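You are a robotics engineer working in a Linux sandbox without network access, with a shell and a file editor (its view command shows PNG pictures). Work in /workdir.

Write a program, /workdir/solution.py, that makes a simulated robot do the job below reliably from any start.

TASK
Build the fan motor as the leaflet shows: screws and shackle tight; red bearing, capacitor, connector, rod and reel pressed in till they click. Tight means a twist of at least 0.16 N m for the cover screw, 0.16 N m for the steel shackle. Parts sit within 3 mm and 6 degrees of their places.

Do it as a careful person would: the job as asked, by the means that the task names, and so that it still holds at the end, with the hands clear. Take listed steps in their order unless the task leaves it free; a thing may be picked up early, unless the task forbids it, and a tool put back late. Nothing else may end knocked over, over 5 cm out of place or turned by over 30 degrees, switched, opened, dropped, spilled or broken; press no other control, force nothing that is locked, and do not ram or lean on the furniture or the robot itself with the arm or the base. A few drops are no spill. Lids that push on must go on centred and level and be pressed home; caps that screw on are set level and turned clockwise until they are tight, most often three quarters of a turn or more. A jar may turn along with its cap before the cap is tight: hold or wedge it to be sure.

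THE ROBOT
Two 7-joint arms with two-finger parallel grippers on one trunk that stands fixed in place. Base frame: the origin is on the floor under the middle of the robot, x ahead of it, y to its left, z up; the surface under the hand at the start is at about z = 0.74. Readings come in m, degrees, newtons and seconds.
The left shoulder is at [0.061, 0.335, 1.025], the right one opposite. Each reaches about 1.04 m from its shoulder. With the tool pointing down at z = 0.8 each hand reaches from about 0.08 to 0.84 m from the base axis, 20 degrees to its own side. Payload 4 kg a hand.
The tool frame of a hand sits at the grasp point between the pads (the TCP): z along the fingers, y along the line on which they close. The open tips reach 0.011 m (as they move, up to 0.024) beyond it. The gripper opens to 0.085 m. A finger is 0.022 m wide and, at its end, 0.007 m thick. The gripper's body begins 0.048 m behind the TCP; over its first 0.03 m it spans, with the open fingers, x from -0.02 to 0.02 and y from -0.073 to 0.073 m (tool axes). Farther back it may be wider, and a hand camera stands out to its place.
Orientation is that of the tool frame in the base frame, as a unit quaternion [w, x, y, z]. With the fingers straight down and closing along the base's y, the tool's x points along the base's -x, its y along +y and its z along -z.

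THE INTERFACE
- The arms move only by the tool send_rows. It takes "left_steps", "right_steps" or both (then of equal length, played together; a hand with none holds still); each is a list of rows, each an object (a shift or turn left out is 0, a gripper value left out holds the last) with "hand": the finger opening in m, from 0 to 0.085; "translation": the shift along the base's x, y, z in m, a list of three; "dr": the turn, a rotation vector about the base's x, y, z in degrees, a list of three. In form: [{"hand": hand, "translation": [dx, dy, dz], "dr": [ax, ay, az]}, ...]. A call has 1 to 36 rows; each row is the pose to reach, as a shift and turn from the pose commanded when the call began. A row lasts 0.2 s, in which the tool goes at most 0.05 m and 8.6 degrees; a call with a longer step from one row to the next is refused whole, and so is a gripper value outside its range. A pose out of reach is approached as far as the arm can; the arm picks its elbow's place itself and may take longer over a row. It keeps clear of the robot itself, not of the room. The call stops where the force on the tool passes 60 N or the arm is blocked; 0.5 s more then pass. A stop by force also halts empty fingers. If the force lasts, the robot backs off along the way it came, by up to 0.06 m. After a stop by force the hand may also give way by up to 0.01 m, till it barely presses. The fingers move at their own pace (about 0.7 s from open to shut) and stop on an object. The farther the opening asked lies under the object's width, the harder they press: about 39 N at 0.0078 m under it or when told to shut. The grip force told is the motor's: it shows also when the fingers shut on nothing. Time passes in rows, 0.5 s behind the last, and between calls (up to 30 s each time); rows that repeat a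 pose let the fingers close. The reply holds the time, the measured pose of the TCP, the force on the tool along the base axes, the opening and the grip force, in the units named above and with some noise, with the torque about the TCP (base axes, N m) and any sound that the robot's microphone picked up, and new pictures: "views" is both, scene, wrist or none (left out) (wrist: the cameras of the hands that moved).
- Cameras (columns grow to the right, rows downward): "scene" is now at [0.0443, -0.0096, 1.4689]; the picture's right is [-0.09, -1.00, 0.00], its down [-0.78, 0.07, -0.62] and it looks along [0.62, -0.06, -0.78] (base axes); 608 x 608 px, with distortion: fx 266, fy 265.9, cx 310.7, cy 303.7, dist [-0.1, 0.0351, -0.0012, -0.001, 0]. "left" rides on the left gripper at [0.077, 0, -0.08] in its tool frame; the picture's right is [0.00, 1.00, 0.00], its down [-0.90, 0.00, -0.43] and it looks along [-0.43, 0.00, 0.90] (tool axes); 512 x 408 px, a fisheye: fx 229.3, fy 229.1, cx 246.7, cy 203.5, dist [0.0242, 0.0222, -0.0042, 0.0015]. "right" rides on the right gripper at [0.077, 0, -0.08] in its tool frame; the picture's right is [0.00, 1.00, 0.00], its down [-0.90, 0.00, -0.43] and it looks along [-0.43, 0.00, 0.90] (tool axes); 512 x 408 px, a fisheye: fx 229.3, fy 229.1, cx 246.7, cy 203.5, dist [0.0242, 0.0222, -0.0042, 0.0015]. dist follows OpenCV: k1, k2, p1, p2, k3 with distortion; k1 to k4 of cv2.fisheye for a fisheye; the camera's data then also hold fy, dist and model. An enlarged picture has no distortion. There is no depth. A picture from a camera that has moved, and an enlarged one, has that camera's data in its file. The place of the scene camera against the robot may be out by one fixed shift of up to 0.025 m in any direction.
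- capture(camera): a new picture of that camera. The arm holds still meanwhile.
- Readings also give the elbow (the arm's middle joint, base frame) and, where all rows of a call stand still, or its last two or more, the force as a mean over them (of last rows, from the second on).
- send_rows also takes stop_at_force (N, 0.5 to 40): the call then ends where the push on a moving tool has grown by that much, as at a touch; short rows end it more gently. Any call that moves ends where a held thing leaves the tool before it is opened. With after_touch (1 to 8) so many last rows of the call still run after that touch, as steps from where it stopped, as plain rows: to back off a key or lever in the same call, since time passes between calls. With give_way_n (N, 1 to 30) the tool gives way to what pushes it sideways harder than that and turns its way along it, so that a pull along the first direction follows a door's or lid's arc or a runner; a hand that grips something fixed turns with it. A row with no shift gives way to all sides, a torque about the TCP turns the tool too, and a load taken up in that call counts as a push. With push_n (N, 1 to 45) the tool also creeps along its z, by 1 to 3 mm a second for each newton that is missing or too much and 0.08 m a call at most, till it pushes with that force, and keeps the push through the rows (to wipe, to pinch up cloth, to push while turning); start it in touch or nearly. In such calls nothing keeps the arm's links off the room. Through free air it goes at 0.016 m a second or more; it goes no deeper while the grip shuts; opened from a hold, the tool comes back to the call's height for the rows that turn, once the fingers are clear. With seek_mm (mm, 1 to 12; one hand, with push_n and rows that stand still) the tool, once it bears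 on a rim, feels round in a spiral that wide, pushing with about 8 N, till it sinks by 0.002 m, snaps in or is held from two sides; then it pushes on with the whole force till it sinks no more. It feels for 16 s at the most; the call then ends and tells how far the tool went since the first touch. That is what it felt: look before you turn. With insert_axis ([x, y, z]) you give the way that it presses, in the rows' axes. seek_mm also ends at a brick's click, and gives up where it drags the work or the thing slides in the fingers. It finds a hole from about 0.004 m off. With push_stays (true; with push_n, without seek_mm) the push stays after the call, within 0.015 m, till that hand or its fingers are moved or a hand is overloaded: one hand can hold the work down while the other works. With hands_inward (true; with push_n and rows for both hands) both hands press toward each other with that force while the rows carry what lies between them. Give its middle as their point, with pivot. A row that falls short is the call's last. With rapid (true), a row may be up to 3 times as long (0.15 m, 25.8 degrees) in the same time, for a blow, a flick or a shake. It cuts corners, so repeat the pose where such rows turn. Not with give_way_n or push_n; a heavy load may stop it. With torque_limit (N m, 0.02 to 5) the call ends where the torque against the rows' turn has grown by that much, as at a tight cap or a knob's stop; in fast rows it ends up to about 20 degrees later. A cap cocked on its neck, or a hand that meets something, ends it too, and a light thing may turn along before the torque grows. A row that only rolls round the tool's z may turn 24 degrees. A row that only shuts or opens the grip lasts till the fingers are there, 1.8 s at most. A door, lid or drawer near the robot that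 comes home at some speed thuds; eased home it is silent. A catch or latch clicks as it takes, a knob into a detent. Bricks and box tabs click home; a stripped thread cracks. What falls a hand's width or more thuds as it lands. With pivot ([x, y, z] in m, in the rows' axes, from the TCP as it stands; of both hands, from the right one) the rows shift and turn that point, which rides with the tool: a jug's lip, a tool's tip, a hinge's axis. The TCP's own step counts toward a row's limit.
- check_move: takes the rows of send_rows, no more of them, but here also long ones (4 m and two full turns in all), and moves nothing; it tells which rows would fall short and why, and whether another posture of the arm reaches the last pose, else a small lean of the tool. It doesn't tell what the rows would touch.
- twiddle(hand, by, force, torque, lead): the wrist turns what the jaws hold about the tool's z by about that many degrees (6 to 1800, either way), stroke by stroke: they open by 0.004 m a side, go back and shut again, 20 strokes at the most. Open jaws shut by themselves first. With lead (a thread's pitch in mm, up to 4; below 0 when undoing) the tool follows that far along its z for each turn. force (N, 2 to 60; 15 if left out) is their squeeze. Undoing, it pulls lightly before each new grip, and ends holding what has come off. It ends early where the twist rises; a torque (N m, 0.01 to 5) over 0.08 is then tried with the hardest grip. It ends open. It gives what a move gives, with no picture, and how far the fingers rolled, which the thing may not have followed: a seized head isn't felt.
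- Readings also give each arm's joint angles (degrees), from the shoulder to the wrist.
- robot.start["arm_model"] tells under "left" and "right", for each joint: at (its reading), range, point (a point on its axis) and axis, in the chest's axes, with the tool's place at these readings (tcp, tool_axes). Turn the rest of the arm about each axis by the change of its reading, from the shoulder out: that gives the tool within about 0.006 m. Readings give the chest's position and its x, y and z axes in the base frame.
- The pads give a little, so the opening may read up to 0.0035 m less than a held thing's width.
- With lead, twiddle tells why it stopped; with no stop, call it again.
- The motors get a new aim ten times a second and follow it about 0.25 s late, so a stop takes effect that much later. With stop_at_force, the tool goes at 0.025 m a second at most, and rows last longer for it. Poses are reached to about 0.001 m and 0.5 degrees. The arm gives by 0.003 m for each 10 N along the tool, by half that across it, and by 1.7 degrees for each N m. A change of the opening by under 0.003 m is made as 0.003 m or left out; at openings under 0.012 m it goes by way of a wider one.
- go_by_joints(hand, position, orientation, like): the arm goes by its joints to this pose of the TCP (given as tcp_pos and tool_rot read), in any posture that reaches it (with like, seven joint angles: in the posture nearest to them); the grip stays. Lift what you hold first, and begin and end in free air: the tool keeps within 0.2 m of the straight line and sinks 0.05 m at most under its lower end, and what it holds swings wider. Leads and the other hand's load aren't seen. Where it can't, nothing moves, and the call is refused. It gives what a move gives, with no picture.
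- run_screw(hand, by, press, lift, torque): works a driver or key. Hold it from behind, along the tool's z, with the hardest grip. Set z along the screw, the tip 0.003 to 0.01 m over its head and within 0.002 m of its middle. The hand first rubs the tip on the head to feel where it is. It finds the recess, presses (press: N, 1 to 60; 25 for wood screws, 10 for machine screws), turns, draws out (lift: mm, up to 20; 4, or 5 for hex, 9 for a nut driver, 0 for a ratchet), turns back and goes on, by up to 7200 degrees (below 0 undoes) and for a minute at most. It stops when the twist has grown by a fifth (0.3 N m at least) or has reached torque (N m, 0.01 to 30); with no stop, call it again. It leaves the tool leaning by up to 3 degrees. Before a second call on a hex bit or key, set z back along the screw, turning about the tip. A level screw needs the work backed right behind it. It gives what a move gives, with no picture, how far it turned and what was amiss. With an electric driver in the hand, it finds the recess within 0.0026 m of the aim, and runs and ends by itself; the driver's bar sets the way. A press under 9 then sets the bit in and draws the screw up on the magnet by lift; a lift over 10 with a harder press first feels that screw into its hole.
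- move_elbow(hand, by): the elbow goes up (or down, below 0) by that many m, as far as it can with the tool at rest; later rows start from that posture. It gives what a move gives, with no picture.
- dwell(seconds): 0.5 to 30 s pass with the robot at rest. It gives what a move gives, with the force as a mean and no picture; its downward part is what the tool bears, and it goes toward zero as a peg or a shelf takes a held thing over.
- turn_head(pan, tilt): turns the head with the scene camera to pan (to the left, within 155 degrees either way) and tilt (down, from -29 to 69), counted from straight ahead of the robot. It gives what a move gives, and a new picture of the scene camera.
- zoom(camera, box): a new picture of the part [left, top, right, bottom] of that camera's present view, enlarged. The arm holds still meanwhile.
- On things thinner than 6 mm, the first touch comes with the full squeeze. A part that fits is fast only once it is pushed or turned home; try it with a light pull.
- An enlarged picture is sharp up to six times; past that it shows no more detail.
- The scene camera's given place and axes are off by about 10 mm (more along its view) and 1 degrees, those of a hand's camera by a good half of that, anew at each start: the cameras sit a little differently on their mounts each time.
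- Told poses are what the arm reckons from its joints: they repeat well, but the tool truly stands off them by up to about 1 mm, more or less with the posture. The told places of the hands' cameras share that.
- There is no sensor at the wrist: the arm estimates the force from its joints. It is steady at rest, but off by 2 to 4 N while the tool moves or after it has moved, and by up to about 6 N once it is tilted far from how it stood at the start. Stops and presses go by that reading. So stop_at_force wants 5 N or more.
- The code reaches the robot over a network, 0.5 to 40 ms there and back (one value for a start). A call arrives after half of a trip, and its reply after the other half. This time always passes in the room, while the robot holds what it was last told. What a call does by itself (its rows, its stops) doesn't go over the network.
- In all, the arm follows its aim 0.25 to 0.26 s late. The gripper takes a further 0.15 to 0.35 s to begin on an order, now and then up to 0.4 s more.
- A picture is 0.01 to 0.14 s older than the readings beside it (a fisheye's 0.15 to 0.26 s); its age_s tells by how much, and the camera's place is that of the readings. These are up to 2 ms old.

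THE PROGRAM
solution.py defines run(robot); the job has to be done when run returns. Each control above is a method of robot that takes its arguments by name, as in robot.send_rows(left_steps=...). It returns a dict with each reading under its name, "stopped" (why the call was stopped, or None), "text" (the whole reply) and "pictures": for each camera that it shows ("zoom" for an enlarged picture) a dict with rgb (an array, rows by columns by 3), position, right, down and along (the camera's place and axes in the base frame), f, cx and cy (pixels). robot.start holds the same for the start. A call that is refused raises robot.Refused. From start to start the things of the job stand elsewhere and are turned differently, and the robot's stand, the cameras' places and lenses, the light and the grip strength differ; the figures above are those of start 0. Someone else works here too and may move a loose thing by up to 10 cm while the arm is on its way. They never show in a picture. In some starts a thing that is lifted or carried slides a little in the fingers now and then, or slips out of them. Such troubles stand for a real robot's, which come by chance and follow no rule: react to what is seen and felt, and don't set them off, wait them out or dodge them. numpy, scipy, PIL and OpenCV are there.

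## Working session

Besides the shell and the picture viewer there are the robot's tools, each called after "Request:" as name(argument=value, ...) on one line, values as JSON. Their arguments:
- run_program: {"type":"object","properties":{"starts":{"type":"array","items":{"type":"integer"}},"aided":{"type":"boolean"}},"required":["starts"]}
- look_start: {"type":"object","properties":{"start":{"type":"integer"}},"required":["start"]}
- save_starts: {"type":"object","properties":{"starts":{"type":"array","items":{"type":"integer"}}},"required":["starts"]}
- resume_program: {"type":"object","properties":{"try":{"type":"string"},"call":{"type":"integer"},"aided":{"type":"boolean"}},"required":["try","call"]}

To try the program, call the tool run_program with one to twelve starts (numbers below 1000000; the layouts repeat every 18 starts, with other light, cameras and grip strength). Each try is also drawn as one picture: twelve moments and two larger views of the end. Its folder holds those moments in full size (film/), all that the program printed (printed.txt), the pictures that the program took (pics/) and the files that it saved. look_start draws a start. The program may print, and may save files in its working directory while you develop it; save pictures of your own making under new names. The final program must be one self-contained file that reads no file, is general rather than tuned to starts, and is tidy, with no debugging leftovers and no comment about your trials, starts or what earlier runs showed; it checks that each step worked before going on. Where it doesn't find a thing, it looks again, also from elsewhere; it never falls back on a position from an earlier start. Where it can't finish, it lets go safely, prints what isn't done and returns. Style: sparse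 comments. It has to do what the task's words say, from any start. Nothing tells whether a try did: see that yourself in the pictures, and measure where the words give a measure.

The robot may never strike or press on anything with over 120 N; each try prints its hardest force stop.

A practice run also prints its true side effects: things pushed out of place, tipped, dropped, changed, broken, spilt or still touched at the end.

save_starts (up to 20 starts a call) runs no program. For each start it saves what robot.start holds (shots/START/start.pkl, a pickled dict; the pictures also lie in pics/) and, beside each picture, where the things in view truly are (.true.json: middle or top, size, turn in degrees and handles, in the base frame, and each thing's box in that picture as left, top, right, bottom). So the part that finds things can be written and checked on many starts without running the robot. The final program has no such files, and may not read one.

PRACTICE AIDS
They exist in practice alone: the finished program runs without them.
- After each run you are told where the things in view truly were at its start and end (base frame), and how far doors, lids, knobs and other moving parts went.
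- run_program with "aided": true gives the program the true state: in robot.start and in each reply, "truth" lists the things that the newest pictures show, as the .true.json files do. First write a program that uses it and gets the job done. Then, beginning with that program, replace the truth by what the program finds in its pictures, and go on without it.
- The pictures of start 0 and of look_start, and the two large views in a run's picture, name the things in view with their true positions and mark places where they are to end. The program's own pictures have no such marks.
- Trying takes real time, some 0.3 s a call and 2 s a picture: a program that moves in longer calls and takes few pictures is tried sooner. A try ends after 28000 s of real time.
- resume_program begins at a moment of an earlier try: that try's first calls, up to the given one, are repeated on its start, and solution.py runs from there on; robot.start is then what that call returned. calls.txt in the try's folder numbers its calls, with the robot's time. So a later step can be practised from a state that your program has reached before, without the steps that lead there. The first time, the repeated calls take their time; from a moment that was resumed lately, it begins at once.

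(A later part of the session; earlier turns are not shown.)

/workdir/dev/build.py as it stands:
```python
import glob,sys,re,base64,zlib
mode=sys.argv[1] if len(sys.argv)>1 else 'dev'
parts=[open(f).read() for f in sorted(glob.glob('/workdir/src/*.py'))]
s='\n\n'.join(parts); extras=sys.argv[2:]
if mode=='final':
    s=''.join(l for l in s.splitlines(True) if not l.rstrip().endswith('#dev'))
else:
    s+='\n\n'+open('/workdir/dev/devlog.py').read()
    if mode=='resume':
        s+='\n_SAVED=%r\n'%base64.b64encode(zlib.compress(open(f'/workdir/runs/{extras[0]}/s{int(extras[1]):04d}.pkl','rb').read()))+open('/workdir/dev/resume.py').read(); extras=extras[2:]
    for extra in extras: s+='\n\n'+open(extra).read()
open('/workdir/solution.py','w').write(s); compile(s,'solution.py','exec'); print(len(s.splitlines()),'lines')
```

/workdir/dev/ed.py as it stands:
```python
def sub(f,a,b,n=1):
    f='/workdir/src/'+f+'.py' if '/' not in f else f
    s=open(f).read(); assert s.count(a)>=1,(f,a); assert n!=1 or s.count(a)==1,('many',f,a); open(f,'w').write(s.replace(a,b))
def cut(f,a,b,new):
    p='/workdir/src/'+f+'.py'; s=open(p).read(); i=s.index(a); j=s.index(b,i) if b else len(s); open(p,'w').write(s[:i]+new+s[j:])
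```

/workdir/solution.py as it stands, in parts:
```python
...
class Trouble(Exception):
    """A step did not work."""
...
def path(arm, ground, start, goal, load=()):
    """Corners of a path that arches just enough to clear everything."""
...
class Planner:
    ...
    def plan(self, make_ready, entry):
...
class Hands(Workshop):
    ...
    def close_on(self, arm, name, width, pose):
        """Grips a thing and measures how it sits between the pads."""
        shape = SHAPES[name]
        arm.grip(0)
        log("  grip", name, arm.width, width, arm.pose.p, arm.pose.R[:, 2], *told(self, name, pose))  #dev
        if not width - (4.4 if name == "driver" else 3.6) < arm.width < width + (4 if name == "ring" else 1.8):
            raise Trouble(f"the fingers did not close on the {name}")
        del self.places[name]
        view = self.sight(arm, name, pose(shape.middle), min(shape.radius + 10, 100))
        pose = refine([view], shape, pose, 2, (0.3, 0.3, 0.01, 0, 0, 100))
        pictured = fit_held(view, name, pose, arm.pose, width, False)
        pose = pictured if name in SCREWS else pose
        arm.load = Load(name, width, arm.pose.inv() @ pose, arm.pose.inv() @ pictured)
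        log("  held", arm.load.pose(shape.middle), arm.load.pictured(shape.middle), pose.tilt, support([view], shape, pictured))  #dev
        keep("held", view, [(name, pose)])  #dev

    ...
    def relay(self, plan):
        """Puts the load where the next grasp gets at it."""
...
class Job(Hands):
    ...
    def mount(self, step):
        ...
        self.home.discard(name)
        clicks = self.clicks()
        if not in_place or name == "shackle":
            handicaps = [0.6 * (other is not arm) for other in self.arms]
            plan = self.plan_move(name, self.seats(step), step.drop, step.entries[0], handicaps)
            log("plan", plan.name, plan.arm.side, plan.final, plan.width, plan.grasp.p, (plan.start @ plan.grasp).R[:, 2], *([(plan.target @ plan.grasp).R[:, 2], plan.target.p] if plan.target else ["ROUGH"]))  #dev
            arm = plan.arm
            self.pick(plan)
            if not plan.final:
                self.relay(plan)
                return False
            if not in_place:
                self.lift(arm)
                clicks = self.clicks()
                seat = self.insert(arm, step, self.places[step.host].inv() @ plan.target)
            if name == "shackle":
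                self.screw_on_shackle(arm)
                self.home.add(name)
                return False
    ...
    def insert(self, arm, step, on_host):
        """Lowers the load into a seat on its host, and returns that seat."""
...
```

```bash
cd /workdir; for s in 20 22 23; do echo == $s; grep -n "DROP" -A90 runs/050_start$s/log.txt | grep -v likeness | cut -c1-200 | head -70; done
```

```text
== 20
29:195s c126 k25 DROP 0
30-199s c129 k25 == laying the screwdriver back
32-204s c134 k25 study driver True [371.1 189.9 776.2] t85
34-212s c139 k27 study driver True [371.3 188.1 776.2] t85
35-212s c141 k29 plan driver left True [np.int64(0), np.int64(30)] [ 0.   0.1 -1. ]
36-218s c143 k29   recheck driver 0.47 [ 2.6  7.3 -0. ]
37-230s c150 k30   grip driver 31.60 28.40 [381.  214.3 797.5] [ 0.   0.1 -1. ] [373.7 195.6 776.2] t85
38-230s c150 k30 TROUBLE laying the screwdriver back the fingers did not close on the driver
39-232s c152 k30 == laying the screwdriver back
41-238s c158 k30 study driver True [370.3 190.  774.5] t81
43-246s c163 k32 study driver True [370.5 189.1 774.5] t81
44-246s c165 k34 plan driver left True [np.int64(0), np.int64(30)] [-0. -0. -1.]
45-252s c167 k34   recheck driver 0.50 [ 1.9  6.4 -0. ]
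46-264s c174 k35   grip driver 31.60 28.40 [381.9 214.9 796.8] [-0. -0. -1.] [373.6 195.  774.5] t81
47-264s c174 k35 TROUBLE laying the screwdriver back the fingers did not close on the driver
48-267s c176 k35 == laying the screwdriver back
50-273s c182 k35 study driver True [370.7 189.4 774.4] t79
52-280s c187 k37 study driver True [370.9 189.3 774.4] t79
53-280s c189 k39 plan driver left True [np.int64(0), np.int64(30)] [ 0.1  0.2 -1. ]
54-286s c191 k39   recheck driver 0.50 [ 3.4  8.3 -0. ]
55-299s c198 k40   grip driver 32.00 28.40 [382.  213.6 797.8] [ 0.1  0.2 -1. ] [375.2 197.2 774.4] t79
56-299s c198 k40 TROUBLE laying the screwdriver back the fingers did not close on the driver
57-301s c200 k40 == laying the screwdriver back
59-307s c206 k40 study driver True [370.9 188.5 774.4] t79
61-315s c211 k42 study driver True [371.3 189.3 774.4] t79
62-315s c213 k44 plan driver left True [np.int64(0), np.int64(30)] [-0.1 -0.1 -1. ]
63-321s c215 k44   recheck driver 0.52 [0.5 1.4 0. ]
64-329s c220 k45   grip driver 31.20 28.40 [381.7 213.2 797. ] [-0.1 -0.1 -1. ] [372.4 190.5 774.4] t79
65-329s c220 k45 TROUBLE laying the screwdriver back the fingers did not close on the driver
66-332s c222 k45 == laying the screwdriver back
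68-337s c228 k45 study driver True [370.6 188.2 774.4] t79
70-345s c233 k47 study driver True [370.8 188.  774.4] t79
71-345s c235 k49 plan driver left True [np.int64(0), np.int64(30)] [ 0.1  0.2 -1. ]
72-353s c238 k49   recheck driver 0.49 [ 3.9  7.9 -0. ]
73-365s c245 k50   grip driver 31.60 28.40 [382.9 211.7 797. ] [ 0.1  0.2 -1. ] [375.3 195.6 774.4] t79
74-365s c245 k50 TROUBLE laying the screwdriver back the fingers did not close on the driver
75-367s c247 k50 == laying the screwdriver back
77-374s c253 k50 study driver True [372.1 189.7 776.7] t79
79-381s c258 k52 study driver True [371.7 187.8 776.7] t79
80-381s c260 k54 plan driver left True [np.int64(0), np.int64(30)] [-0.2 -0.1 -1. ]
81-388s c263 k54   recheck driver 0.52 [-0.1 -1.6  0. ]
82-399s c269 k55   grip driver 29.20 28.40 [384.3 207.3 800.4] [-0.2 -0.1 -1. ] [370.8 186.5 776.7] t79
83-399s c270 k55   held [-14.9  -0.1  14.7] [-14.9  -0.1  14.7] 78.67 0.12
84-406s c275 k56   gauge 4.29 [ 0.7  0.2 -2.2] [ 0.  -6.5 -0.6] 0.24 29.20
85-406s c275 k57   in hand [ 336.6 -214.7  789.2] t80
86-410s c278 k57   put [ 0.6 -0.2 -2.1]
87-413s c280 k57 == laying the screwdriver back
89-425s c288 k57 study driver True [ 341.2 -212.5  764.7] t86
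90-431s c290 k59 END real 472.14 cpu 157.39
== 22
29:187s c127 k25 DROP 2
30-191s c130 k25 == laying the screwdriver back
32-197s c136 k25 study driver True [297.6  46.7 771.6] t78
34-204s c141 k27 study driver True [297.9  45.9 772.9] t78
35-204s c143 k29 plan driver left True [np.int64(0), np.int64(30)] [-0.1 -0.1 -1. ]
36-211s c145 k29   recheck driver 0.56 [1.6 1.4 0. ]
37-219s c150 k30   grip driver 29.90 28.40 [315.3  65.7 796.8] [-0.1 -0.1 -1. ] [299.8  47.1 772.9] t78
38-219s c151 k30   held [-14.4  -0.8  14.3] [-14.3  -0.7  13.8] 77.74 0.21
39-225s c155 k31   gauge 1.79 [ 0.1  0.1 -0.6] [-0.1 -3.  -0.2] 0.30 29.90
40-225s c155 k32   in hand [ 288.8 -363.7  788.5] t83
41-229s c158 k32   put [ 1.3 -0.2 -3.4]
42-231s c160 k32 == laying the screwdriver back
44-243s c168 k32 study driver True [ 290.  -366.2  766. ] t86
45-248s c170 k34 END real 334.22 cpu 118.49
== 23
29:189s c124 k25 DROP 3
30-193s c127 k25 == laying the screwdriver back
32-199s c132 k25 study driver True [447.7 170.5 778.1] t85 err [-1.3 -1.5 -8.9] T t11 y27.0 z768
34-206s c137 k27 study driver True [447.1 169.9 775.6] t81 err [ -1.9  -2.1 -11.4] T t11 y27.0 z768
35-206s c139 k29 plan driver left True [np.int64(0), np.int64(30)] [ 0.  0. -1.]
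36-212s c141 k29   recheck driver 0.39 [-0.4 -0.8  0. ]
37-224s c148 k30   grip driver 28.40 28.40 [426.6 159.5 794.1] [ 0.  0. -1.] [446.6 169.2 775.6] t81 err [ -2.4  -2.8 -11.4] T t11 y28.0 z769
38-224s c149 k30   held [-14.9   0.5  12.6] [-15.1   0.7  13.5] 81.20 0.12
39-230s c153 k31   gauge 1.00 [-0.3 -0.6 -0.2] [-0.4  2.1 -0.3] 0.18 28.40
40-230s c153 k32   in hand [ 389.  -263.4  792.7] t89 err [ 0.   3.6 -9.3] T t12 y-90.0 z775
41-234s c156 k32   put [-0.7 -0.3 -2.9]
42-237s c158 k32 == laying the screwdriver back
44-247s c165 k32 study driver True [ 392.  -266.5  764.7] t86 err [ 1.   0.5 -2.3] T t0 y-91.0 z752
45-253s c167 k34 END real 322.48 cpu 111.75
```

```bash
cd /workdir; python3 - <<'EOF'
import sys; sys.path.insert(0,'/workdir/dev')
from ed import *
sub('i_hands','''        if not width - (4.4 if name == "driver" else 3.6) < arm.width < width + (4 if name == "ring" else 1.8):
''','''        under, over = {"driver": (4.4, 4), "ring": (3.6, 4)}.get(name, (3.6, 1.8))
        if not width - under < arm.width < width + over:
''')
sub('j_job','''        if not plan.final:
            self.relay(plan)
            raise Trouble("the screwdriver needs another grip")''','''        if not plan.final or plan.arm.width > plan.width + 1.8:
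            self.relay(plan)
            raise Trouble("the screwdriver needs another grip")''')
EOF
python3 dev/build.py final; python3 dev/lint.py | grep -v "unused local"; diff solution.py /tmp/final_048.py; cp solution.py /tmp/final_051.py; rm -rf /tmp/src_051; cp -r src /tmp/src_051; grep -n "open(\|log(\|keep(\|truth\|pickle" solution.py; python3 -c "import runpy; print('run' in runpy.run_path('solution.py'))"
```

```text
2481 lines
unused globals ['by', 'run']
unused methods []
unknown self attrs set()
1303,1306c1303
<     "driver": grasps(*(pinches(28.4, 124 * Z, (0, 9), (4, 6, 8, 10), (-90, -80, -70), R=turn(Z, a)) for a in spread(11)),
<                      *(pinches(33.4, z * Z, (0, 9), (4, 8), [way * lean for lean in range(50, 131, 20)],
<                                R=turn(Z, a + 90 + 90 * way), final=())
<                        for z in (155, 178) for a in spread(11, 22) for way in (-1, 1))),
---
>     "driver": grasps(*(pinches(28.4, 124 * Z, (0, 9), (4, 6, 8, 10), (-90, -80, -70), R=turn(Z, a)) for a in spread(11))),
1466d1462
<         self.options = np.isfinite(self.start.cost).sum() + np.isfinite(self.seats.cost).sum()
1470,1471d1465
<         if self.name == "driver" and norm(self.seats.given[0].p - self.pose.p) > 30:
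<             self.rests.append(Holds(self.arms, self.name, self.seats.given, self.ground, True))
1857,1858c1851
<             freed = Planner(self.arms, self.bench, name, seats, drop, without=other)
<             if freed.options > planner.options and freed.next_move():
---
>             if Planner(self.arms, self.bench, name, seats, drop, without=other).next_move():
1911,1912c1904
<         under, over = {"driver": (4.4, 4), "ring": (3.6, 4)}.get(name, (3.6, 1.8))
<         if not width - under < arm.width < width + over:
---
>         if not width - 3.6 < arm.width < width + (4 if name == "ring" else 1.8):
2416c2408
<         if not plan.final or plan.arm.width > plan.width + 1.8:
---
>         if not plan.final:
2458c2450
<                 self.attempt("tightening the screws", self.drive_screws, 10)
---
>                 self.attempt("tightening the screws", self.drive_screws, 5)
2461c2453
<                     self.attempt("laying the screwdriver back", self.stow_driver, 10)
---
>                     self.attempt("laying the screwdriver back", self.stow_driver, 7)
432:        red, green, blue = np.log(cv2.GaussianBlur(self.rgb, (0, 0), 0.8).astype(np.float32) + 4).transpose(2, 0, 1)
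447:            tone = cv2.GaussianBlur(np.log(self.rgb.astype(np.float32) + 25), (0, 0), blur)
1551:    red, green, blue = np.log(cv2.remap(view.rgb, pixels.astype(np.float32), None, cv2.INTER_LINEAR) + 10.0).transpose(2, 0, 1)
True
```

Request:
run_program(starts=[152,153,154,155,156,157,158,159,160,161])

```text
start 152: the program ran to its end; ended at 2434 s after 1517 calls; force stops 0; side effects: none; picture: runs/051_start152/film.png
truly, at the start (base frame, m): rotor ring middle [0.527, 0.268, 0.759], turned 1.0 degrees; copper stator middle [0.704, 0.14, 0.802], turned -90.0 degrees; brass spacer middle [0.451, -0.085, 0.75], turned -119.0 degrees; blue bearing middle [0.705, -0.099, 0.757], turned 87.0 degrees; top motor cover middle [0.672, -0.315, 0.769], turned -90.0 degrees; white bracket middle [0.534, 0.11, 0.763], turned -90.0 degrees; brown canopy middle [0.714, 0.285, 0.791], turned -90.0 degrees; red bearing middle [0.609, 0.15, 0.757], turned -24.0 degrees; yellow capacitor middle [0.778, -0.111, 0.76], turned 11.0 degrees; green connector middle [0.463, -0.178, 0.758], turned 114.0 degrees; short down rod middle [0.734, -0.165, 0.821], turned -90.0 degrees; steel shackle middle [0.54, -0.427, 0.766], turned -103.0 degrees; rubber reel middle [0.544, -0.34, 0.769], turned -90.0 degrees; cross screwdriver middle [0.487, -0.315, 0.767], turned -90.0 degrees; lower motor cover middle [0.577, -0.04, 0.766], turned -90.0 degrees; fan job board middle [0.619, -0.04, 0.754], turned -90.0 degrees
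truly, at the end (base frame, m): rotor ring middle [0.585, -0.039, 0.781], turned 0.0 degrees; copper stator middle [0.585, -0.039, 0.804], turned -104.0 degrees; brass spacer middle [0.585, -0.039, 0.796], turned -155.0 degrees; blue bearing middle [0.586, -0.039, 0.805], turned 80.0 degrees; top motor cover middle [0.578, -0.039, 0.798], turned -91.0 degrees; white bracket middle [0.585, -0.039, 0.82], turned -104.0 degrees; brown canopy middle [0.585, -0.039, 0.855], turned -169.0 degrees; red bearing middle [0.585, -0.039, 0.761], turned -24.0 degrees; cover screw middle [0.625, -0.113, 0.781], turned 90.0 degrees; cover screw middle [0.5, -0.036, 0.781], turned 68.0 degrees; green connector middle [0.591, -0.015, 0.83], turned -104.0 degrees; short down rod middle [0.585, -0.039, 0.9], turned -61.0 degrees; steel shackle middle [0.585, -0.039, 0.981], turned -103.0 degrees; rubber reel middle [0.585, -0.039, 0.996], turned -104.0 degrees; cross screwdriver middle [0.487, -0.316, 0.767], turned -90.0 degrees
fitting the red bearing: the red bearing is no longer where it was
The fan motor is built.

start 153: the program ran to its end; ended at 2564 s after 1583 calls; force stops 0; side effects: none; picture: runs/051_start153/film.png
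truly, at the start (base frame, m): rotor ring middle [0.461, 0.392, 0.757], turned 69.0 degrees; copper stator middle [0.654, 0.19, 0.802], turned -90.0 degrees; brass spacer middle [0.599, -0.132, 0.756], turned 110.0 degrees; blue bearing middle [0.646, -0.061, 0.757], turned 10.0 degrees; top motor cover middle [0.622, -0.265, 0.769], turned -90.0 degrees; white bracket middle [0.484, 0.16, 0.763], turned -90.0 degrees; brown canopy middle [0.722, 0.392, 0.786], turned 162.0 degrees; red bearing middle [0.504, 0.239, 0.757], turned 20.0 degrees; cover screw middle [0.4, -0.064, 0.743], turned 56.0 degrees; cover screw middle [0.494, -0.2, 0.76], turned -90.0 degrees; cover screw middle [0.494, -0.235, 0.76], turned -90.0 degrees; yellow capacitor middle [0.695, -0.068, 0.76], turned 29.0 degrees; green connector middle [0.496, -0.118, 0.758], turned 5.0 degrees; short down rod middle [0.684, -0.115, 0.821], turned -90.0 degrees; steel shackle middle [0.579, -0.39, 0.763], turned -175.0 degrees; rubber reel middle [0.494, -0.29, 0.769], turned -90.0 degrees
truly, at the end (base frame, m): rotor ring middle [0.534, 0.011, 0.781], turned 64.0 degrees; copper stator middle [0.534, 0.012, 0.804], turned -89.0 degrees; brass spacer middle [0.534, 0.012, 0.796], turned 115.0 degrees; blue bearing middle [0.534, 0.011, 0.805], turned 30.0 degrees; top motor cover middle [0.526, 0.011, 0.798], turned -91.0 degrees; white bracket middle [0.534, 0.012, 0.82], turned -89.0 degrees; brown canopy middle [0.534, 0.012, 0.855], turned 122.0 degrees; red bearing middle [0.534, 0.012, 0.761], turned 9.0 degrees; cover screw middle [0.579, 0.084, 0.781], turned 178.0 degrees; cover screw middle [0.449, 0.014, 0.781], turned 59.0 degrees; cover screw middle [0.575, -0.063, 0.781], turned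 150.0 degrees; yellow capacitor middle [0.535, -0.013, 0.834], turned -89.0 degrees; green connector middle [0.533, 0.037, 0.83], turned 93.0 degrees; short down rod middle [0.534, 0.012, 0.9], turned -89.0 degrees; steel shackle middle [0.534, 0.012, 0.981], turned -84.0 degrees; rubber reel middle [0.534, 0.012, 0.996], turned -82.0 degrees
fitting the screw 3: the screw 3 does not go into its place
The fan motor is built.

start 154: the program ran to its end; ended at 2183 s after 1254 calls; force stops 0; side effects: none; picture: runs/051_start154/film.png
truly, at the start (base frame, m): rotor ring middle [0.47, 0.417, 0.759], turned -179.0 degrees; copper stator middle [0.604, 0.24, 0.802], turned -90.0 degrees; brass spacer middle [0.634, 0.005, 0.756], turned -90.0 degrees; blue bearing middle [0.634, 0.083, 0.757], turned -27.0 degrees; top motor cover middle [0.572, -0.215, 0.769], turned -90.0 degrees; white bracket middle [0.477, 0.265, 0.762], turned -7.0 degrees; brown canopy middle [0.613, 0.429, 0.791], turned 178.0 degrees; red bearing middle [0.634, 0.142, 0.757], turned -44.0 degrees; cover screw middle [0.388, -0.064, 0.756], turned 127.0 degrees; cover screw middle [0.444, -0.15, 0.76], turned -90.0 degrees; cover screw middle [0.444, -0.185, 0.76], turned -90.0 degrees; yellow capacitor middle [0.552, -0.098, 0.76], turned 24.0 degrees; green connector middle [0.456, -0.072, 0.758], turned -38.0 degrees; short down rod middle [0.634, -0.065, 0.821], turned -90.0 degrees; steel shackle middle [0.444, -0.295, 0.777], turned -90.0 degrees; rubber reel middle [0.444, -0.24, 0.769], turned -90.0 degrees
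truly, at the end (base frame, m): rotor ring middle [0.483, 0.06, 0.781], turned 161.0 degrees; copper stator middle [0.483, 0.059, 0.804], turned -99.0 degrees; brass spacer middle [0.483, 0.059, 0.796], turned -95.0 degrees; blue bearing middle [0.483, 0.06, 0.805], turned -38.0 degrees; top motor cover middle [0.476, 0.06, 0.798], turned -93.0 degrees; white bracket middle [0.483, 0.06, 0.82], turned -95.0 degrees; brown canopy middle [0.483, 0.06, 0.855], turned 169.0 degrees; red bearing middle [0.483, 0.06, 0.761], turned -45.0 degrees; cover screw middle [0.53, 0.131, 0.781], turned -143.0 degrees; cover screw middle [0.521, -0.016, 0.781], turned 144.0 degrees; cover screw middle [0.398, 0.065, 0.781], turned 3.0 degrees; yellow capacitor middle [0.48, 0.034, 0.834], turned 84.0 degrees; green connector middle [0.485, 0.084, 0.83], turned -95.0 degrees; short down rod middle [0.483, 0.059, 0.9], turned -95.0 degrees; steel shackle middle [0.483, 0.059, 0.981], turned -98.0 degrees; rubber reel middle [0.483, 0.059, 0.996], turned -100.0 degrees
fitting the connector: the fingers did not close on the connector
The fan motor is built.

start 155: the program ran to its end; ended at 2192 s after 1281 calls; force stops 0; side effects: none; picture: runs/051_start155/film.png
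truly, at the start (base frame, m): rotor ring middle [0.382, 0.33, 0.759], turned -11.0 degrees; copper stator middle [0.554, 0.14, 0.802], turned -90.0 degrees; brass spacer middle [0.296, -0.028, 0.744], turned -119.0 degrees; blue bearing middle [0.608, -0.111, 0.757], turned 76.0 degrees; top motor cover middle [0.522, -0.315, 0.769], turned -90.0 degrees; white bracket middle [0.421, 0.137, 0.762], turned 120.0 degrees; brown canopy middle [0.617, 0.349, 0.786], turned 31.0 degrees; red bearing middle [0.584, 0.025, 0.757], turned -90.0 degrees; cover screw middle [0.538, -0.074, 0.755], turned -70.0 degrees; cover screw middle [0.394, -0.25, 0.76], turned -90.0 degrees; cover screw middle [0.394, -0.285, 0.76], turned -90.0 degrees; yellow capacitor middle [0.315, -0.171, 0.76], turned -177.0 degrees; green connector middle [0.289, -0.096, 0.746], turned 170.0 degrees; short down rod middle [0.584, -0.165, 0.821], turned -90.0 degrees; steel shackle middle [0.394, -0.395, 0.777], turned -90.0 degrees; rubber reel middle [0.394, -0.34, 0.769], turned -90.0 degrees
truly, at the end (base frame, m): rotor ring middle [0.435, -0.04, 0.781], turned -60.0 degrees; copper stator middle [0.435, -0.04, 0.804], turned -95.0 degrees; brass spacer middle [0.434, -0.041, 0.796], turned -122.0 degrees; blue bearing middle [0.435, -0.04, 0.805], turned 115.0 degrees; top motor cover middle [0.428, -0.039, 0.798], turned -94.0 degrees; white bracket middle [0.435, -0.04, 0.82], turned -95.0 degrees; brown canopy middle [0.434, -0.04, 0.855], turned 4.0 degrees; red bearing middle [0.435, -0.04, 0.761], turned -96.0 degrees; cover screw middle [0.472, -0.117, 0.781], turned -159.0 degrees; yellow capacitor middle [0.433, -0.065, 0.834], turned -95.0 degrees; green connector middle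 [0.437, -0.015, 0.83], turned -94.0 degrees; short down rod middle [0.435, -0.04, 0.9], turned -93.0 degrees; steel shackle middle [0.435, -0.04, 0.981], turned 89.0 degrees; rubber reel middle [0.435, -0.04, 0.996], turned -90.0 degrees; cross screwdriver middle [0.34, -0.317, 0.767], turned -90.0 degrees
fitting the shackle: the right arm stopped: stopped in row 3 (right hand): the held thing left the tool; the commanded pose is now the measured one
The fan motor is built.

start 156: the program ran to its end; ended at 2587 s after 1568 calls; force stops 0; side effects: none; picture: runs/051_start156/film.png
truly, at the start (base frame, m): rotor ring middle [0.354, 0.31, 0.759], turned -90.0 degrees; copper stator middle [0.504, 0.19, 0.802], turned -90.0 degrees; brass spacer middle [0.516, -0.066, 0.756], turned -119.0 degrees; blue bearing middle [0.534, 0.01, 0.757], turned -90.0 degrees; top motor cover middle [0.472, -0.265, 0.769], turned -90.0 degrees; white bracket middle [0.334, 0.16, 0.763], turned -90.0 degrees; brown canopy middle [0.531, 0.366, 0.791], turned -173.0 degrees; red bearing middle [0.531, 0.09, 0.757], turned 72.0 degrees; cover screw middle [0.272, 0.053, 0.755], turned 62.0 degrees; cover screw middle [0.475, -0.371, 0.755], turned -82.0 degrees; cover screw middle [0.383, -0.389, 0.748], turned -121.0 degrees; yellow capacitor middle [0.454, -0.14, 0.76], turned 23.0 degrees; green connector middle [0.244, -0.016, 0.749], turned -176.0 degrees; short down rod middle [0.534, -0.115, 0.821], turned -90.0 degrees; steel shackle middle [0.344, -0.345, 0.777], turned -90.0 degrees; rubber reel middle [0.344, -0.29, 0.769], turned -90.0 degrees
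truly, at the end (base frame, m): rotor ring middle [0.386, 0.009, 0.781], turned -97.0 degrees; copper stator middle [0.386, 0.009, 0.804], turned -95.0 degrees; brass spacer middle [0.385, 0.009, 0.796], turned -167.0 degrees; blue bearing middle [0.386, 0.009, 0.805], turned -98.0 degrees; top motor cover middle [0.379, 0.01, 0.798], turned -97.0 degrees; white bracket middle [0.386, 0.009, 0.82], turned -97.0 degrees; brown canopy middle [0.385, 0.008, 0.855], turned 171.0 degrees; red bearing middle [0.386, 0.009, 0.761], turned 64.0 degrees; cover screw middle [0.301, 0.02, 0.781], turned 179.0 degrees; cover screw middle [0.437, 0.077, 0.781], turned -153.0 degrees; cover screw middle [0.418, -0.069, 0.781], turned 127.0 degrees; yellow capacitor middle [0.383, -0.016, 0.834], turned 82.0 degrees; green connector middle [0.389, 0.034, 0.83], turned -98.0 degrees; short down rod middle [0.386, 0.009, 0.9], turned -89.0 degrees; steel shackle middle [0.386, 0.009, 0.981], turned 81.0 degrees; rubber reel middle [0.386, 0.009, 0.996], turned -101.0 degrees
fitting the screw 2: the screw 2 is no longer where it was
The fan motor is built.

start 157: the program ran to its end; ended at 2169 s after 1257 calls; force stops 0; side effects: none; picture: runs/051_start157/film.png
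truly, at the start (base frame, m): rotor ring middle [0.365, 0.433, 0.759], turned 130.0 degrees; copper stator middle [0.554, 0.24, 0.802], turned -90.0 degrees; brass spacer middle [0.574, -0.021, 0.756], turned -2.0 degrees; blue bearing middle [0.584, 0.06, 0.757], turned -90.0 degrees; top motor cover middle [0.522, -0.215, 0.769], turned -90.0 degrees; white bracket middle [0.428, 0.22, 0.762], turned -5.0 degrees; brown canopy middle [0.596, 0.394, 0.791], turned -168.0 degrees; red bearing middle [0.584, 0.125, 0.757], turned -90.0 degrees; cover screw middle [0.502, -0.087, 0.755], turned 72.0 degrees; cover screw middle [0.394, -0.15, 0.76], turned -90.0 degrees; cover screw middle [0.394, -0.185, 0.76], turned -90.0 degrees; yellow capacitor middle [0.3, -0.024, 0.756], turned -180.0 degrees; green connector middle [0.364, -0.065, 0.761], turned -90.0 degrees; short down rod middle [0.584, -0.065, 0.821], turned -90.0 degrees; steel shackle middle [0.503, -0.337, 0.764], turned -179.0 degrees; rubber reel middle [0.394, -0.24, 0.769], turned -90.0 degrees
truly, at the end (base frame, m): rotor ring middle [0.435, 0.059, 0.781], turned 120.0 degrees; copper stator middle [0.435, 0.059, 0.804], turned -90.0 degrees; brass spacer middle [0.436, 0.058, 0.796], turned -20.0 degrees; blue bearing middle [0.436, 0.059, 0.805], turned -92.0 degrees; top motor cover middle [0.428, 0.06, 0.798], turned -94.0 degrees; white bracket middle [0.435, 0.059, 0.82], turned -92.0 degrees; brown canopy middle [0.435, 0.058, 0.855], turned -171.0 degrees; red bearing middle [0.435, 0.059, 0.761], turned -100.0 degrees; cover screw middle [0.482, 0.13, 0.781], turned -158.0 degrees; cover screw middle [0.35, 0.064, 0.781], turned 53.0 degrees; cover screw middle [0.473, -0.017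, 0.781], turned -180.0 degrees; yellow capacitor middle [0.435, 0.034, 0.834], turned 89.0 degrees; green connector middle [0.436, 0.084, 0.83], turned -91.0 degrees; short down rod middle [0.435, 0.059, 0.9], turned -92.0 degrees; steel shackle middle [0.435, 0.059, 0.981], turned -90.0 degrees; rubber reel middle [0.435, 0.059, 0.996], turned -92.0 degrees
fitting the stator: the left arm stopped: stopped in row 3 (left hand): the held thing left the tool; the commanded pose is now the measured one
fitting the blue bearing: the left arm stopped: stopped in row 4 (left hand): the held thing left the tool; the commanded pose is now the measured one
fitting the shackle: the shackle is no longer where it was
The fan motor is built.

start 158: the program ran to its end; ended at 2549 s after 1554 calls; force stops 0; side effects: none; picture: runs/051_start158/film.png
truly, at the start (base frame, m): rotor ring middle [0.446, 0.395, 0.759], turned 81.0 degrees; copper stator middle [0.604, 0.19, 0.802], turned -90.0 degrees; brass spacer middle [0.678, 0.048, 0.756], turned -42.0 degrees; blue bearing middle [0.351, 0.197, 0.753], turned 81.0 degrees; top motor cover middle [0.572, -0.265, 0.769], turned -90.0 degrees; white bracket middle [0.483, 0.177, 0.762], turned 96.0 degrees; brown canopy middle [0.688, 0.375, 0.787], turned 161.0 degrees; red bearing middle [0.634, 0.075, 0.757], turned -90.0 degrees; yellow capacitor middle [0.593, -0.068, 0.76], turned 29.0 degrees; green connector middle [0.659, -0.021, 0.758], turned -3.0 degrees; short down rod middle [0.634, -0.115, 0.821], turned -90.0 degrees; steel shackle middle [0.443, -0.358, 0.766], turned -7.0 degrees; rubber reel middle [0.444, -0.29, 0.769], turned -90.0 degrees; cross screwdriver middle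 [0.387, -0.265, 0.767], turned -90.0 degrees; lower motor cover middle [0.477, 0.01, 0.766], turned -90.0 degrees; fan job board middle [0.519, 0.01, 0.754], turned -90.0 degrees
truly, at the end (base frame, m): rotor ring middle [0.486, 0.012, 0.781], turned 82.0 degrees; copper stator middle [0.486, 0.012, 0.804], turned -91.0 degrees; brass spacer middle [0.485, 0.012, 0.796], turned 18.0 degrees; blue bearing middle [0.486, 0.012, 0.805], turned 65.0 degrees; top motor cover middle [0.479, 0.013, 0.798], turned -92.0 degrees; white bracket middle [0.486, 0.013, 0.82], turned -93.0 degrees; brown canopy middle [0.486, 0.012, 0.855], turned 149.0 degrees; red bearing middle [0.485, 0.012, 0.761], turned -91.0 degrees; cover screw middle [0.526, -0.063, 0.781], turned 171.0 degrees; yellow capacitor middle [0.484, -0.013, 0.834], turned -95.0 degrees; short down rod middle [0.486, 0.012, 0.9], turned -96.0 degrees; steel shackle middle [0.486, 0.012, 0.981], turned 91.0 degrees; rubber reel middle [0.486, 0.012, 0.996], turned -88.0 degrees; cross screwdriver middle [0.387, -0.264, 0.767], turned -90.0 degrees
fitting the ring: the left arm stopped: stopped in row 3 (left hand): the held thing left the tool; the commanded pose is now the measured one
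fitting the connector: the left arm stopped: stopped in row 5 (left hand): the held thing left the tool; the commanded pose is now the measured one
fitting the shackle: the right arm stopped: stopped in row 9 (right hand): the held thing left the tool; the commanded pose is now the measured one
The fan motor is built.

start 159: the program ran to its end; ended at 2331 s after 1397 calls; force stops 0; side effects: none; picture: runs/051_start159/film.png
truly, at the start (base frame, m): rotor ring middle [0.504, 0.41, 0.759], turned -90.0 degrees; copper stator middle [0.654, 0.29, 0.802], turned -90.0 degrees; brass spacer middle [0.716, -0.055, 0.756], turned -3.0 degrees; blue bearing middle [0.721, 0.154, 0.757], turned -147.0 degrees; top motor cover middle [0.622, -0.165, 0.769], turned -90.0 degrees; white bracket middle [0.484, 0.26, 0.763], turned -90.0 degrees; brown canopy middle [0.663, 0.484, 0.791], turned -176.0 degrees; red bearing middle [0.653, 0.192, 0.757], turned 115.0 degrees; cover screw middle [0.641, 0.033, 0.756], turned 83.0 degrees; cover screw middle [0.494, -0.1, 0.76], turned -90.0 degrees; cover screw middle [0.494, -0.135, 0.76], turned -90.0 degrees; yellow capacitor middle [0.721, 0.041, 0.76], turned 1.0 degrees; green connector middle [0.594, -0.011, 0.758], turned -160.0 degrees; short down rod middle [0.684, -0.015, 0.821], turned -90.0 degrees; steel shackle middle [0.494, -0.245, 0.777], turned -90.0 degrees; rubber reel middle [0.494, -0.19, 0.769], turned -90.0 degrees
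truly, at the end (base frame, m): rotor ring middle [0.535, 0.109, 0.781], turned -91.0 degrees; copper stator middle [0.535, 0.109, 0.804], turned -89.0 degrees; top motor cover middle [0.528, 0.109, 0.798], turned -92.0 degrees; white bracket middle [0.535, 0.109, 0.82], turned -91.0 degrees; brown canopy middle [0.535, 0.109, 0.855], turned -170.0 degrees; red bearing middle [0.535, 0.109, 0.761], turned 116.0 degrees; cover screw middle [0.579, 0.182, 0.781], turned -127.0 degrees; cover screw middle [0.576, 0.034, 0.781], turned 75.0 degrees; cover screw middle [0.45, 0.111, 0.781], turned 1.0 degrees; yellow capacitor middle [0.534, 0.084, 0.834], turned -91.0 degrees; green connector middle [0.536, 0.134, 0.83], turned -93.0 degrees; short down rod middle [0.535, 0.109, 0.9], turned -91.0 degrees; steel shackle middle [0.535, 0.109, 0.981], turned -90.0 degrees; rubber reel middle [0.535, 0.109, 0.996], turned -91.0 degrees; cross screwdriver middle [0.44, -0.168, 0.767], turned -90.0 degrees
fitting the connector: the connector is no longer where it was
The fan motor is built.

start 160: the program ran to its end; ended at 2226 s after 1301 calls; force stops 0; side effects: none; picture: runs/051_start160/film.png
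truly, at the start (base frame, m): rotor ring middle [0.554, 0.26, 0.759], turned -90.0 degrees; copper stator middle [0.704, 0.14, 0.802], turned -90.0 degrees; brass spacer middle [0.778, 0.023, 0.756], turned 94.0 degrees; blue bearing middle [0.702, -0.048, 0.757], turned -136.0 degrees; top motor cover middle [0.672, -0.315, 0.769], turned -90.0 degrees; white bracket middle [0.534, 0.11, 0.763], turned -90.0 degrees; brown canopy middle [0.716, 0.348, 0.791], turned 116.0 degrees; red bearing middle [0.734, 0.025, 0.757], turned -90.0 degrees; cover screw middle [0.464, -0.07, 0.756], turned 102.0 degrees; cover screw middle [0.544, -0.25, 0.76], turned -90.0 degrees; cover screw middle [0.544, -0.285, 0.76], turned -90.0 degrees; yellow capacitor middle [0.561, -0.179, 0.76], turned 24.0 degrees; green connector middle [0.678, -0.192, 0.758], turned 105.0 degrees; short down rod middle [0.734, -0.165, 0.821], turned -90.0 degrees; steel shackle middle [0.544, -0.395, 0.777], turned -90.0 degrees; rubber reel middle [0.544, -0.34, 0.769], turned -90.0 degrees
truly, at the end (base frame, m): rotor ring middle [0.585, -0.038, 0.781], turned -87.0 degrees; copper stator middle [0.585, -0.038, 0.804], turned -89.0 degrees; brass spacer middle [0.584, -0.038, 0.796], turned 71.0 degrees; blue bearing middle [0.585, -0.037, 0.805], turned -120.0 degrees; top motor cover middle [0.577, -0.037, 0.798], turned -90.0 degrees; white bracket middle [0.585, -0.037, 0.82], turned -89.0 degrees; brown canopy middle [0.584, -0.038, 0.855], turned 97.0 degrees; red bearing middle [0.585, -0.038, 0.761], turned -88.0 degrees; cover screw middle [0.627, 0.036, 0.781], turned -122.0 degrees; cover screw middle [0.5, -0.039, 0.781], turned 52.0 degrees; cover screw middle [0.628,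 -0.111, 0.781], turned 2.0 degrees; yellow capacitor middle [0.585, -0.063, 0.834], turned -89.0 degrees; green connector middle [0.585, -0.013, 0.83], turned 91.0 degrees; short down rod middle [0.585, -0.038, 0.9], turned -94.0 degrees; steel shackle middle [0.585, -0.038, 0.981], turned -89.0 degrees; rubber reel middle [0.585, -0.038, 0.996], turned -88.0 degrees
The fan motor is built.

start 161: the program ran to its end; ended at 3332 s after 1990 calls; force stops 0; side effects: none; picture: runs/051_start161/film.png
truly, at the start (base frame, m): rotor ring middle [0.451, 0.248, 0.759], turned -91.0 degrees; copper stator middle [0.604, 0.09, 0.802], turned -90.0 degrees; brass spacer middle [0.411, -0.231, 0.756], turned 16.0 degrees; blue bearing middle [0.602, -0.104, 0.757], turned 108.0 degrees; top motor cover middle [0.572, -0.365, 0.769], turned -90.0 degrees; white bracket middle [0.477, 0.1, 0.762], turned -106.0 degrees; brown canopy middle [0.639, 0.253, 0.791], turned -88.0 degrees; red bearing middle [0.634, -0.025, 0.757], turned -90.0 degrees; yellow capacitor middle [0.53, -0.227, 0.76], turned 26.0 degrees; green connector middle [0.351, -0.003, 0.754], turned -180.0 degrees; short down rod middle [0.634, -0.215, 0.821], turned -90.0 degrees; steel shackle middle [0.444, -0.445, 0.777], turned -90.0 degrees; rubber reel middle [0.444, -0.39, 0.769], turned -90.0 degrees; cross screwdriver middle [0.387, -0.365, 0.767], turned -90.0 degrees; lower motor cover middle [0.477, -0.09, 0.766], turned -90.0 degrees; fan job board middle [0.519, -0.09, 0.754], turned -90.0 degrees
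truly, at the end (base frame, m): rotor ring middle [0.486, -0.089, 0.781], turned -123.0 degrees; copper stator middle [0.486, -0.089, 0.804], turned -91.0 degrees; brass spacer middle [0.486, -0.089, 0.796], turned 11.0 degrees; blue bearing middle [0.486, -0.089, 0.805], turned 119.0 degrees; top motor cover middle [0.479, -0.089, 0.798], turned -92.0 degrees; white bracket middle [0.509, 0.22, 0.761], turned 91.0 degrees; brown canopy middle [0.64, 0.254, 0.791], turned -88.0 degrees; red bearing middle [0.485, -0.088, 0.761], turned -85.0 degrees; yellow capacitor middle [0.531, -0.226, 0.76], turned -173.0 degrees; green connector middle [0.347, -0.003, 0.752], turned -180.0 degrees; short down rod middle [0.542, -0.4, 0.821], turned -91.0 degrees; steel shackle middle [0.445, -0.444, 0.777], turned -90.0 degrees; rubber reel middle [0.445, -0.389, 0.769], turned -90.0 degrees; cross screwdriver middle [0.389, -0.367, 0.767], turned -88.0 degrees
fitting the screw 3: the screw 3 is no longer where it was
fitting the bracket: the fingers are in the way of the bracket
fitting the bracket: send_rows was refused: row 12 steps farther than a row can; nothing moved
fitting the bracket: the left arm fell short
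fitting the bracket: the left arm fell short
fitting the bracket: send_rows was refused: row 14 steps farther than a row can; nothing moved
fitting the bracket: send_rows was refused: row 11 steps farther than a row can; nothing moved
fitting the bracket: the left arm stopped: stopped in row 8 (left hand): the held thing left the tool; the commanded pose is now the measured one
fitting the bracket: the fingers did not close on the bracket
fitting the bracket: the fingers did not close on the bracket
fitting the bracket: the right arm fell short
fitting the bracket: send_rows was refused: row 14 steps farther than a row can; nothing moved
fitting the bracket: send_rows was refused: row 11 steps farther than a row can; nothing moved
fitting the bracket: send_rows was refused: row 14 steps farther than a row can; nothing moved
fitting the bracket: send_rows was refused: row 13 steps farther than a row can; nothing moved
fitting the bracket: send_rows was refused: row 11 steps farther than a row can; nothing moved
fitting the bracket: the left arm fell short
fitting the bracket: send_rows was refused: row 15 steps farther than a row can; nothing moved
fitting the bracket: send_rows was refused: row 31 steps farther than a row can; nothing moved
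fitting the bracket: send_rows was refused: row 5 steps farther than a row can; nothing moved
fitting the bracket: send_rows was refused: row 8 steps farther than a row can; nothing moved
fitting the bracket: send_rows was refused: row 25 steps farther than a row can; nothing moved
Giving up: fitting the bracket did not succeed. Not fitted: bracket, connector, capacitor, rod, canopy, shackle, reel. Not tight: nothing.
```

```bash
cd /workdir; cmp solution.py /tmp/final_051.py && echo same; sed -n 95,241p src/d_arm.py; tail -60 runs/051_start161/calls.txt | cut -c1-170 | head -40
```

```text
same
        except self.robot.Refused as refusal:
            log("    REFUSED", name, str(refusal)[:200])  #dev
            raise Trouble(f"{name} was refused: {refusal}")
        self.readings.update(reply)
        log_call(self, name, arguments, reply)  #dev
        heard = " ".join(line for line in reply["text"].splitlines() if line.startswith("heard"))
        self.clicks += heard.count("snap") + heard.count("click") - heard.count("pop")
        return reply

    def posture(self, R, p):
        """The arm with its elbow up, for poses of the tool."""
        wrist = p - WRIST_TO_TCP * R[..., 2]
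        distance = np.linalg.norm(wrist - self.shoulder, axis=-1, keepdims=True)
        along = (wrist - self.shoulder) / distance
        out = (UPPER_ARM ** 2 - FOREARM ** 2 + distance ** 2) / (2 * distance)
        up = np.sqrt(np.maximum(UPPER_ARM ** 2 - out ** 2, 0)) * unit(Z - along * along[..., 2:])
        elbow = self.shoulder + out * along + up
        x, y, z = np.moveaxis(np.einsum("...i,...ij->...j", unit(wrist - elbow), R), -1, 0)
        hinges = unit(np.cross(elbow - self.shoulder, wrist - elbow)), unit(np.cross(wrist - elbow, R[..., 2]))
        twist, bend = np.degrees(np.arccos(np.clip([np.multiply(*hinges).sum(-1), z], -1, 1)))
        return Posture(elbow, wrist, distance[..., 0], twist, bend, np.degrees(np.arctan2(y, x)))

    def strain(self, R, p):
        """How awkward tool poses are for this arm; infinite if out of reach."""
        _, wrist, distance, twist, bend, roll = self.posture(R, p)
        reached = (distance > 262) & (distance < 720) & (twist < 135) & (bend > 10) & (bend < 110) & (abs(roll) < 155)
        reached &= (-250 < self.sign * wrist[..., 1]) & (self.sign * wrist[..., 1] < self.room)
        strain = (roll / 125) ** 4 + ((distance - 490) / 210) ** 6 + (bend / 105) ** 8 + (np.maximum(30 - bend, 0) / 7) ** 2
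        by_trunk = np.maximum(260 - wrist[..., 0], 0) * (abs(wrist[..., 1]) < 200)
        strain += (twist / 85) ** 4 + (by_trunk / 25) ** 2
        return np.where(reached, strain, np.inf)

    def eased(self, pose, pivot):
        """The pose, leant about a point if the arm is too short for it."""
        _, wrist, distance, *_ = self.posture(pose.R, pose.p)
        nearer = wrist + 1.08 * max(distance - 720, 0) * unit(flat(self.shoulder - wrist))
        return pose.turned(swing(wrist - pivot, nearer - pivot), pivot)

    def raise_elbow(self):
        """The elbow drifts sideways as the hand turns; on top it is clear of the room."""
        if norm(self.read("elbow") * 1000 - self.posture(self.pose.R, self.pose.p).elbow) > 55:
            self.call("move_elbow", hand=self.side, by=0.3)

    def unflip(self):
        """A way that passes close by the wrist's straight posture can leave it bent the other way."""
        if self.read("joint angles")[5] > 0:
            return
        self.send(between(self.aim, self.aim.at_height(1080), 0, 12)[1:])
        for goal in (Pose((400, 250 * self.sign, 1100), tool_turn(180 - 14 * self.sign)), self.pose, self.park):
            with contextlib.suppress(Trouble):
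                self.call("go_by_joints", hand=self.side, position=(goal.p / 1000).tolist(), like=[0, 0, 0, 100, 0, 80, 0],
                          orientation=np.roll(Rotation.from_matrix(goal.R).as_quat(), 1).tolist())
                break
        self.aim = self.pose
        log("unflipped", self.read("joint angles"))  #dev

    def route(self, goals, step=45, swivel=7.5, start=None):
        """Poses through the goals, turning the way round that the wrist allows."""
        poses, at = [], start or self.aim
        roll = self.posture(at.R, at.p).roll
        if start is None:
            roll = self.roll + wrap(roll - self.roll)
        for goal in goals:
            by = wrap(tool_yaw(goal.R) - tool_yaw(at.R))
            roll += wrap(np.diff([self.posture(q.R, q.p).roll for q in between(at, goal, by, 8)])).sum()
            if abs(roll) > 180 and abs(by) > 25 or abs(roll) > 215:
                by, roll = by + wrap(roll) - roll, wrap(roll)
            samples = between(at, goal, by, 12)
            turning = 12 * max(norm(rotvec(b.R @ a.R.T)) for a, b in zip(samples, samples[1:]))
            poses += between(at, goal, by, int(np.ceil(max(norm(goal.p - at.p) / step, turning / swivel, 1))))[1:]
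            at = goal
        return poses

    def rows(self, poses, width=None):
        hand = {} if width is None else {"hand": float(np.clip(width, 0, 85)) / 1000}
        return {self.side + "_steps": [{"translation": ((q.p - self.aim.p) / 1000).tolist(),
                                        "dr": rotvec(q.R @ self.aim.R.T).tolist(), **hand} for q in poses]}

    def reaches(self, goals):
        try:
            return "every row is in reach" in self.call("check_move", **self.rows(self.route(goals, 400, 50)))["text"]
        except Trouble:
            return False

    def send(self, poses, width=None, **options):
        reply = self.call("send_rows", **self.rows(poses, width), **options)
        astray = norm(self.pose.p - poses[-1].p) > 15 or norm(rotvec(self.pose.R @ poses[-1].R.T)) > 6
        self.aim = self.pose if reply["stopped"] or astray else poses[-1]
        if "push_n" in options:
            self.aim = self.pose - GIVE * max(self.read("wrist_force")[2], 0) * Z
        return reply

    def move(self, *goals, width=None, step=45):
        far = norm(goals[-1].p - self.aim.p) > 10
        for corners in (goals, goals[-1:]):
            poses = self.route(corners, step) + [goals[-1]]
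            drift = np.cumsum([angle(a.R[:, 2], b.R[:, 2]) / 27 + norm(rotvec(b.R @ a.R.T)) / 150 + 1 / 32
                               for a, b in zip([self.aim] + poses, poses)])
            for _, stage in itertools.groupby(zip(drift.astype(int), poses), key=lambda pair: pair[0]):
                first, *rest = (pose for _, pose in stage)
                stopped = self.send(self.route([first], 49, 8.4) + rest, width)["stopped"]
                if stopped:
                    raise Trouble(f"the {self.side} arm stopped: {stopped}")
                if drift[-1] > 0.6:
                    self.raise_elbow()
            if not far or norm(self.pose.p - goals[-1].p) < 3:
                return
            log("    off", self.pose.p - goals[-1].p)  #dev
            self.aim = self.pose
        if norm(self.pose.p - goals[-1].p) > 8:
            raise Trouble(f"the {self.side} arm fell short")

    def feel(self, goal, force=7):
        """Moves slowly toward a pose till the hand touches something; returns the way that is left."""
        self.send((self.route([goal], 5) + [goal])[:36], stop_at_force=force)
        return norm(goal.p - self.pose.p)

    def push(self, force):
        """Pushes straight down from a touch. The arm gives outward under a load, which the rows make up for."""
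        way = GIVE * Z + 0.13 * unit(flat(self.aim.p - self.shoulder))
        for _ in range(3):
            missing, clicks = force - self.read("wrist_force")[2], self.clicks
            if missing > 2:
                self.send([self.aim - share * missing * way for share in (0.3, 0.6, 0.8, 1, 1, 1)])
            if self.clicks != clicks:
                break

    def rock(self, pivot, outward):
        """Leans a pushing hand outward about a point, then to either side, till something clicks; ends as it began."""
        level, clicks, hinge = self.aim, self.clicks, np.cross(Z, outward)
        pivot = level(self.pose.inv()(pivot))
        for lean, aside in ((2, 0), (4, 0), (6, 0), (8, 0), (6, 3), (6, -3)):
            self.send([level.turned(turn(outward, aside) @ turn(hinge, lean), pivot)] * 2)
            if self.clicks > clicks:
                break
        self.send([level] * 2)

    def settle(self, goal, lift=1.0):
        """Reaches a pose closely: a fading sway frees the joints from sticking."""
        for _ in range(3):
            fading = [goal.turned(turn(Z, 0.4 * a), goal.p) + np.multiply((1, 1, lift), a)
                      for a in (1.6, -1.3, 1, -0.75, 0.5, -0.25, 0, 0)]
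            self.send(self.route([goal], 20)[:-1] + fading)
            self.aim = self.pose
            if norm(self.pose.p - goal.p) < 0.35:
                break

1918 3256.1 s send_rows
1919 3258.2 s send_rows
1920 3259.2 s send_rows
1921 3260.3 s send_rows
1922 3260.3 s zoom
1923 3261.7 s send_rows
1924 3264.8 s send_rows
1925 3267.2 s send_rows
1926 3268.9 s send_rows
1927 3269.7 s send_rows
1928 3270.6 s send_rows
1929 3270.7 s check_move
1930 3273.8 s send_rows
1931 3276.1 s send_rows
1932 3277.3 s send_rows
1933 3277.3 s zoom
1934 3278.9 s send_rows
1935 3280.2 s send_rows
1936 3281.2 s send_rows
1937 3282.3 s send_rows
1938 3283.6 s send_rows
1939 3283.8 s check_move
1940 3286.1 s send_rows
1941 3287.6 s send_rows
1942 3288.8 s move_elbow
1943 3288.8 s zoom
1944 3290.8 s send_rows
1945 3290.8 s zoom
1946 3291.9 s check_move
1947 3292.0 s check_move
1948 3294.0 s send_rows
1949 3294.0 s zoom
1950 3295.1 s send_rows
1951 3297.4 s send_rows
1952 3299.6 s send_rows
1953 3301.7 s send_rows
1954 3303.8 s send_rows
1955 3304.7 s send_rows
1956 3306.0 s send_rows
1957 3306.0 s zoom
```

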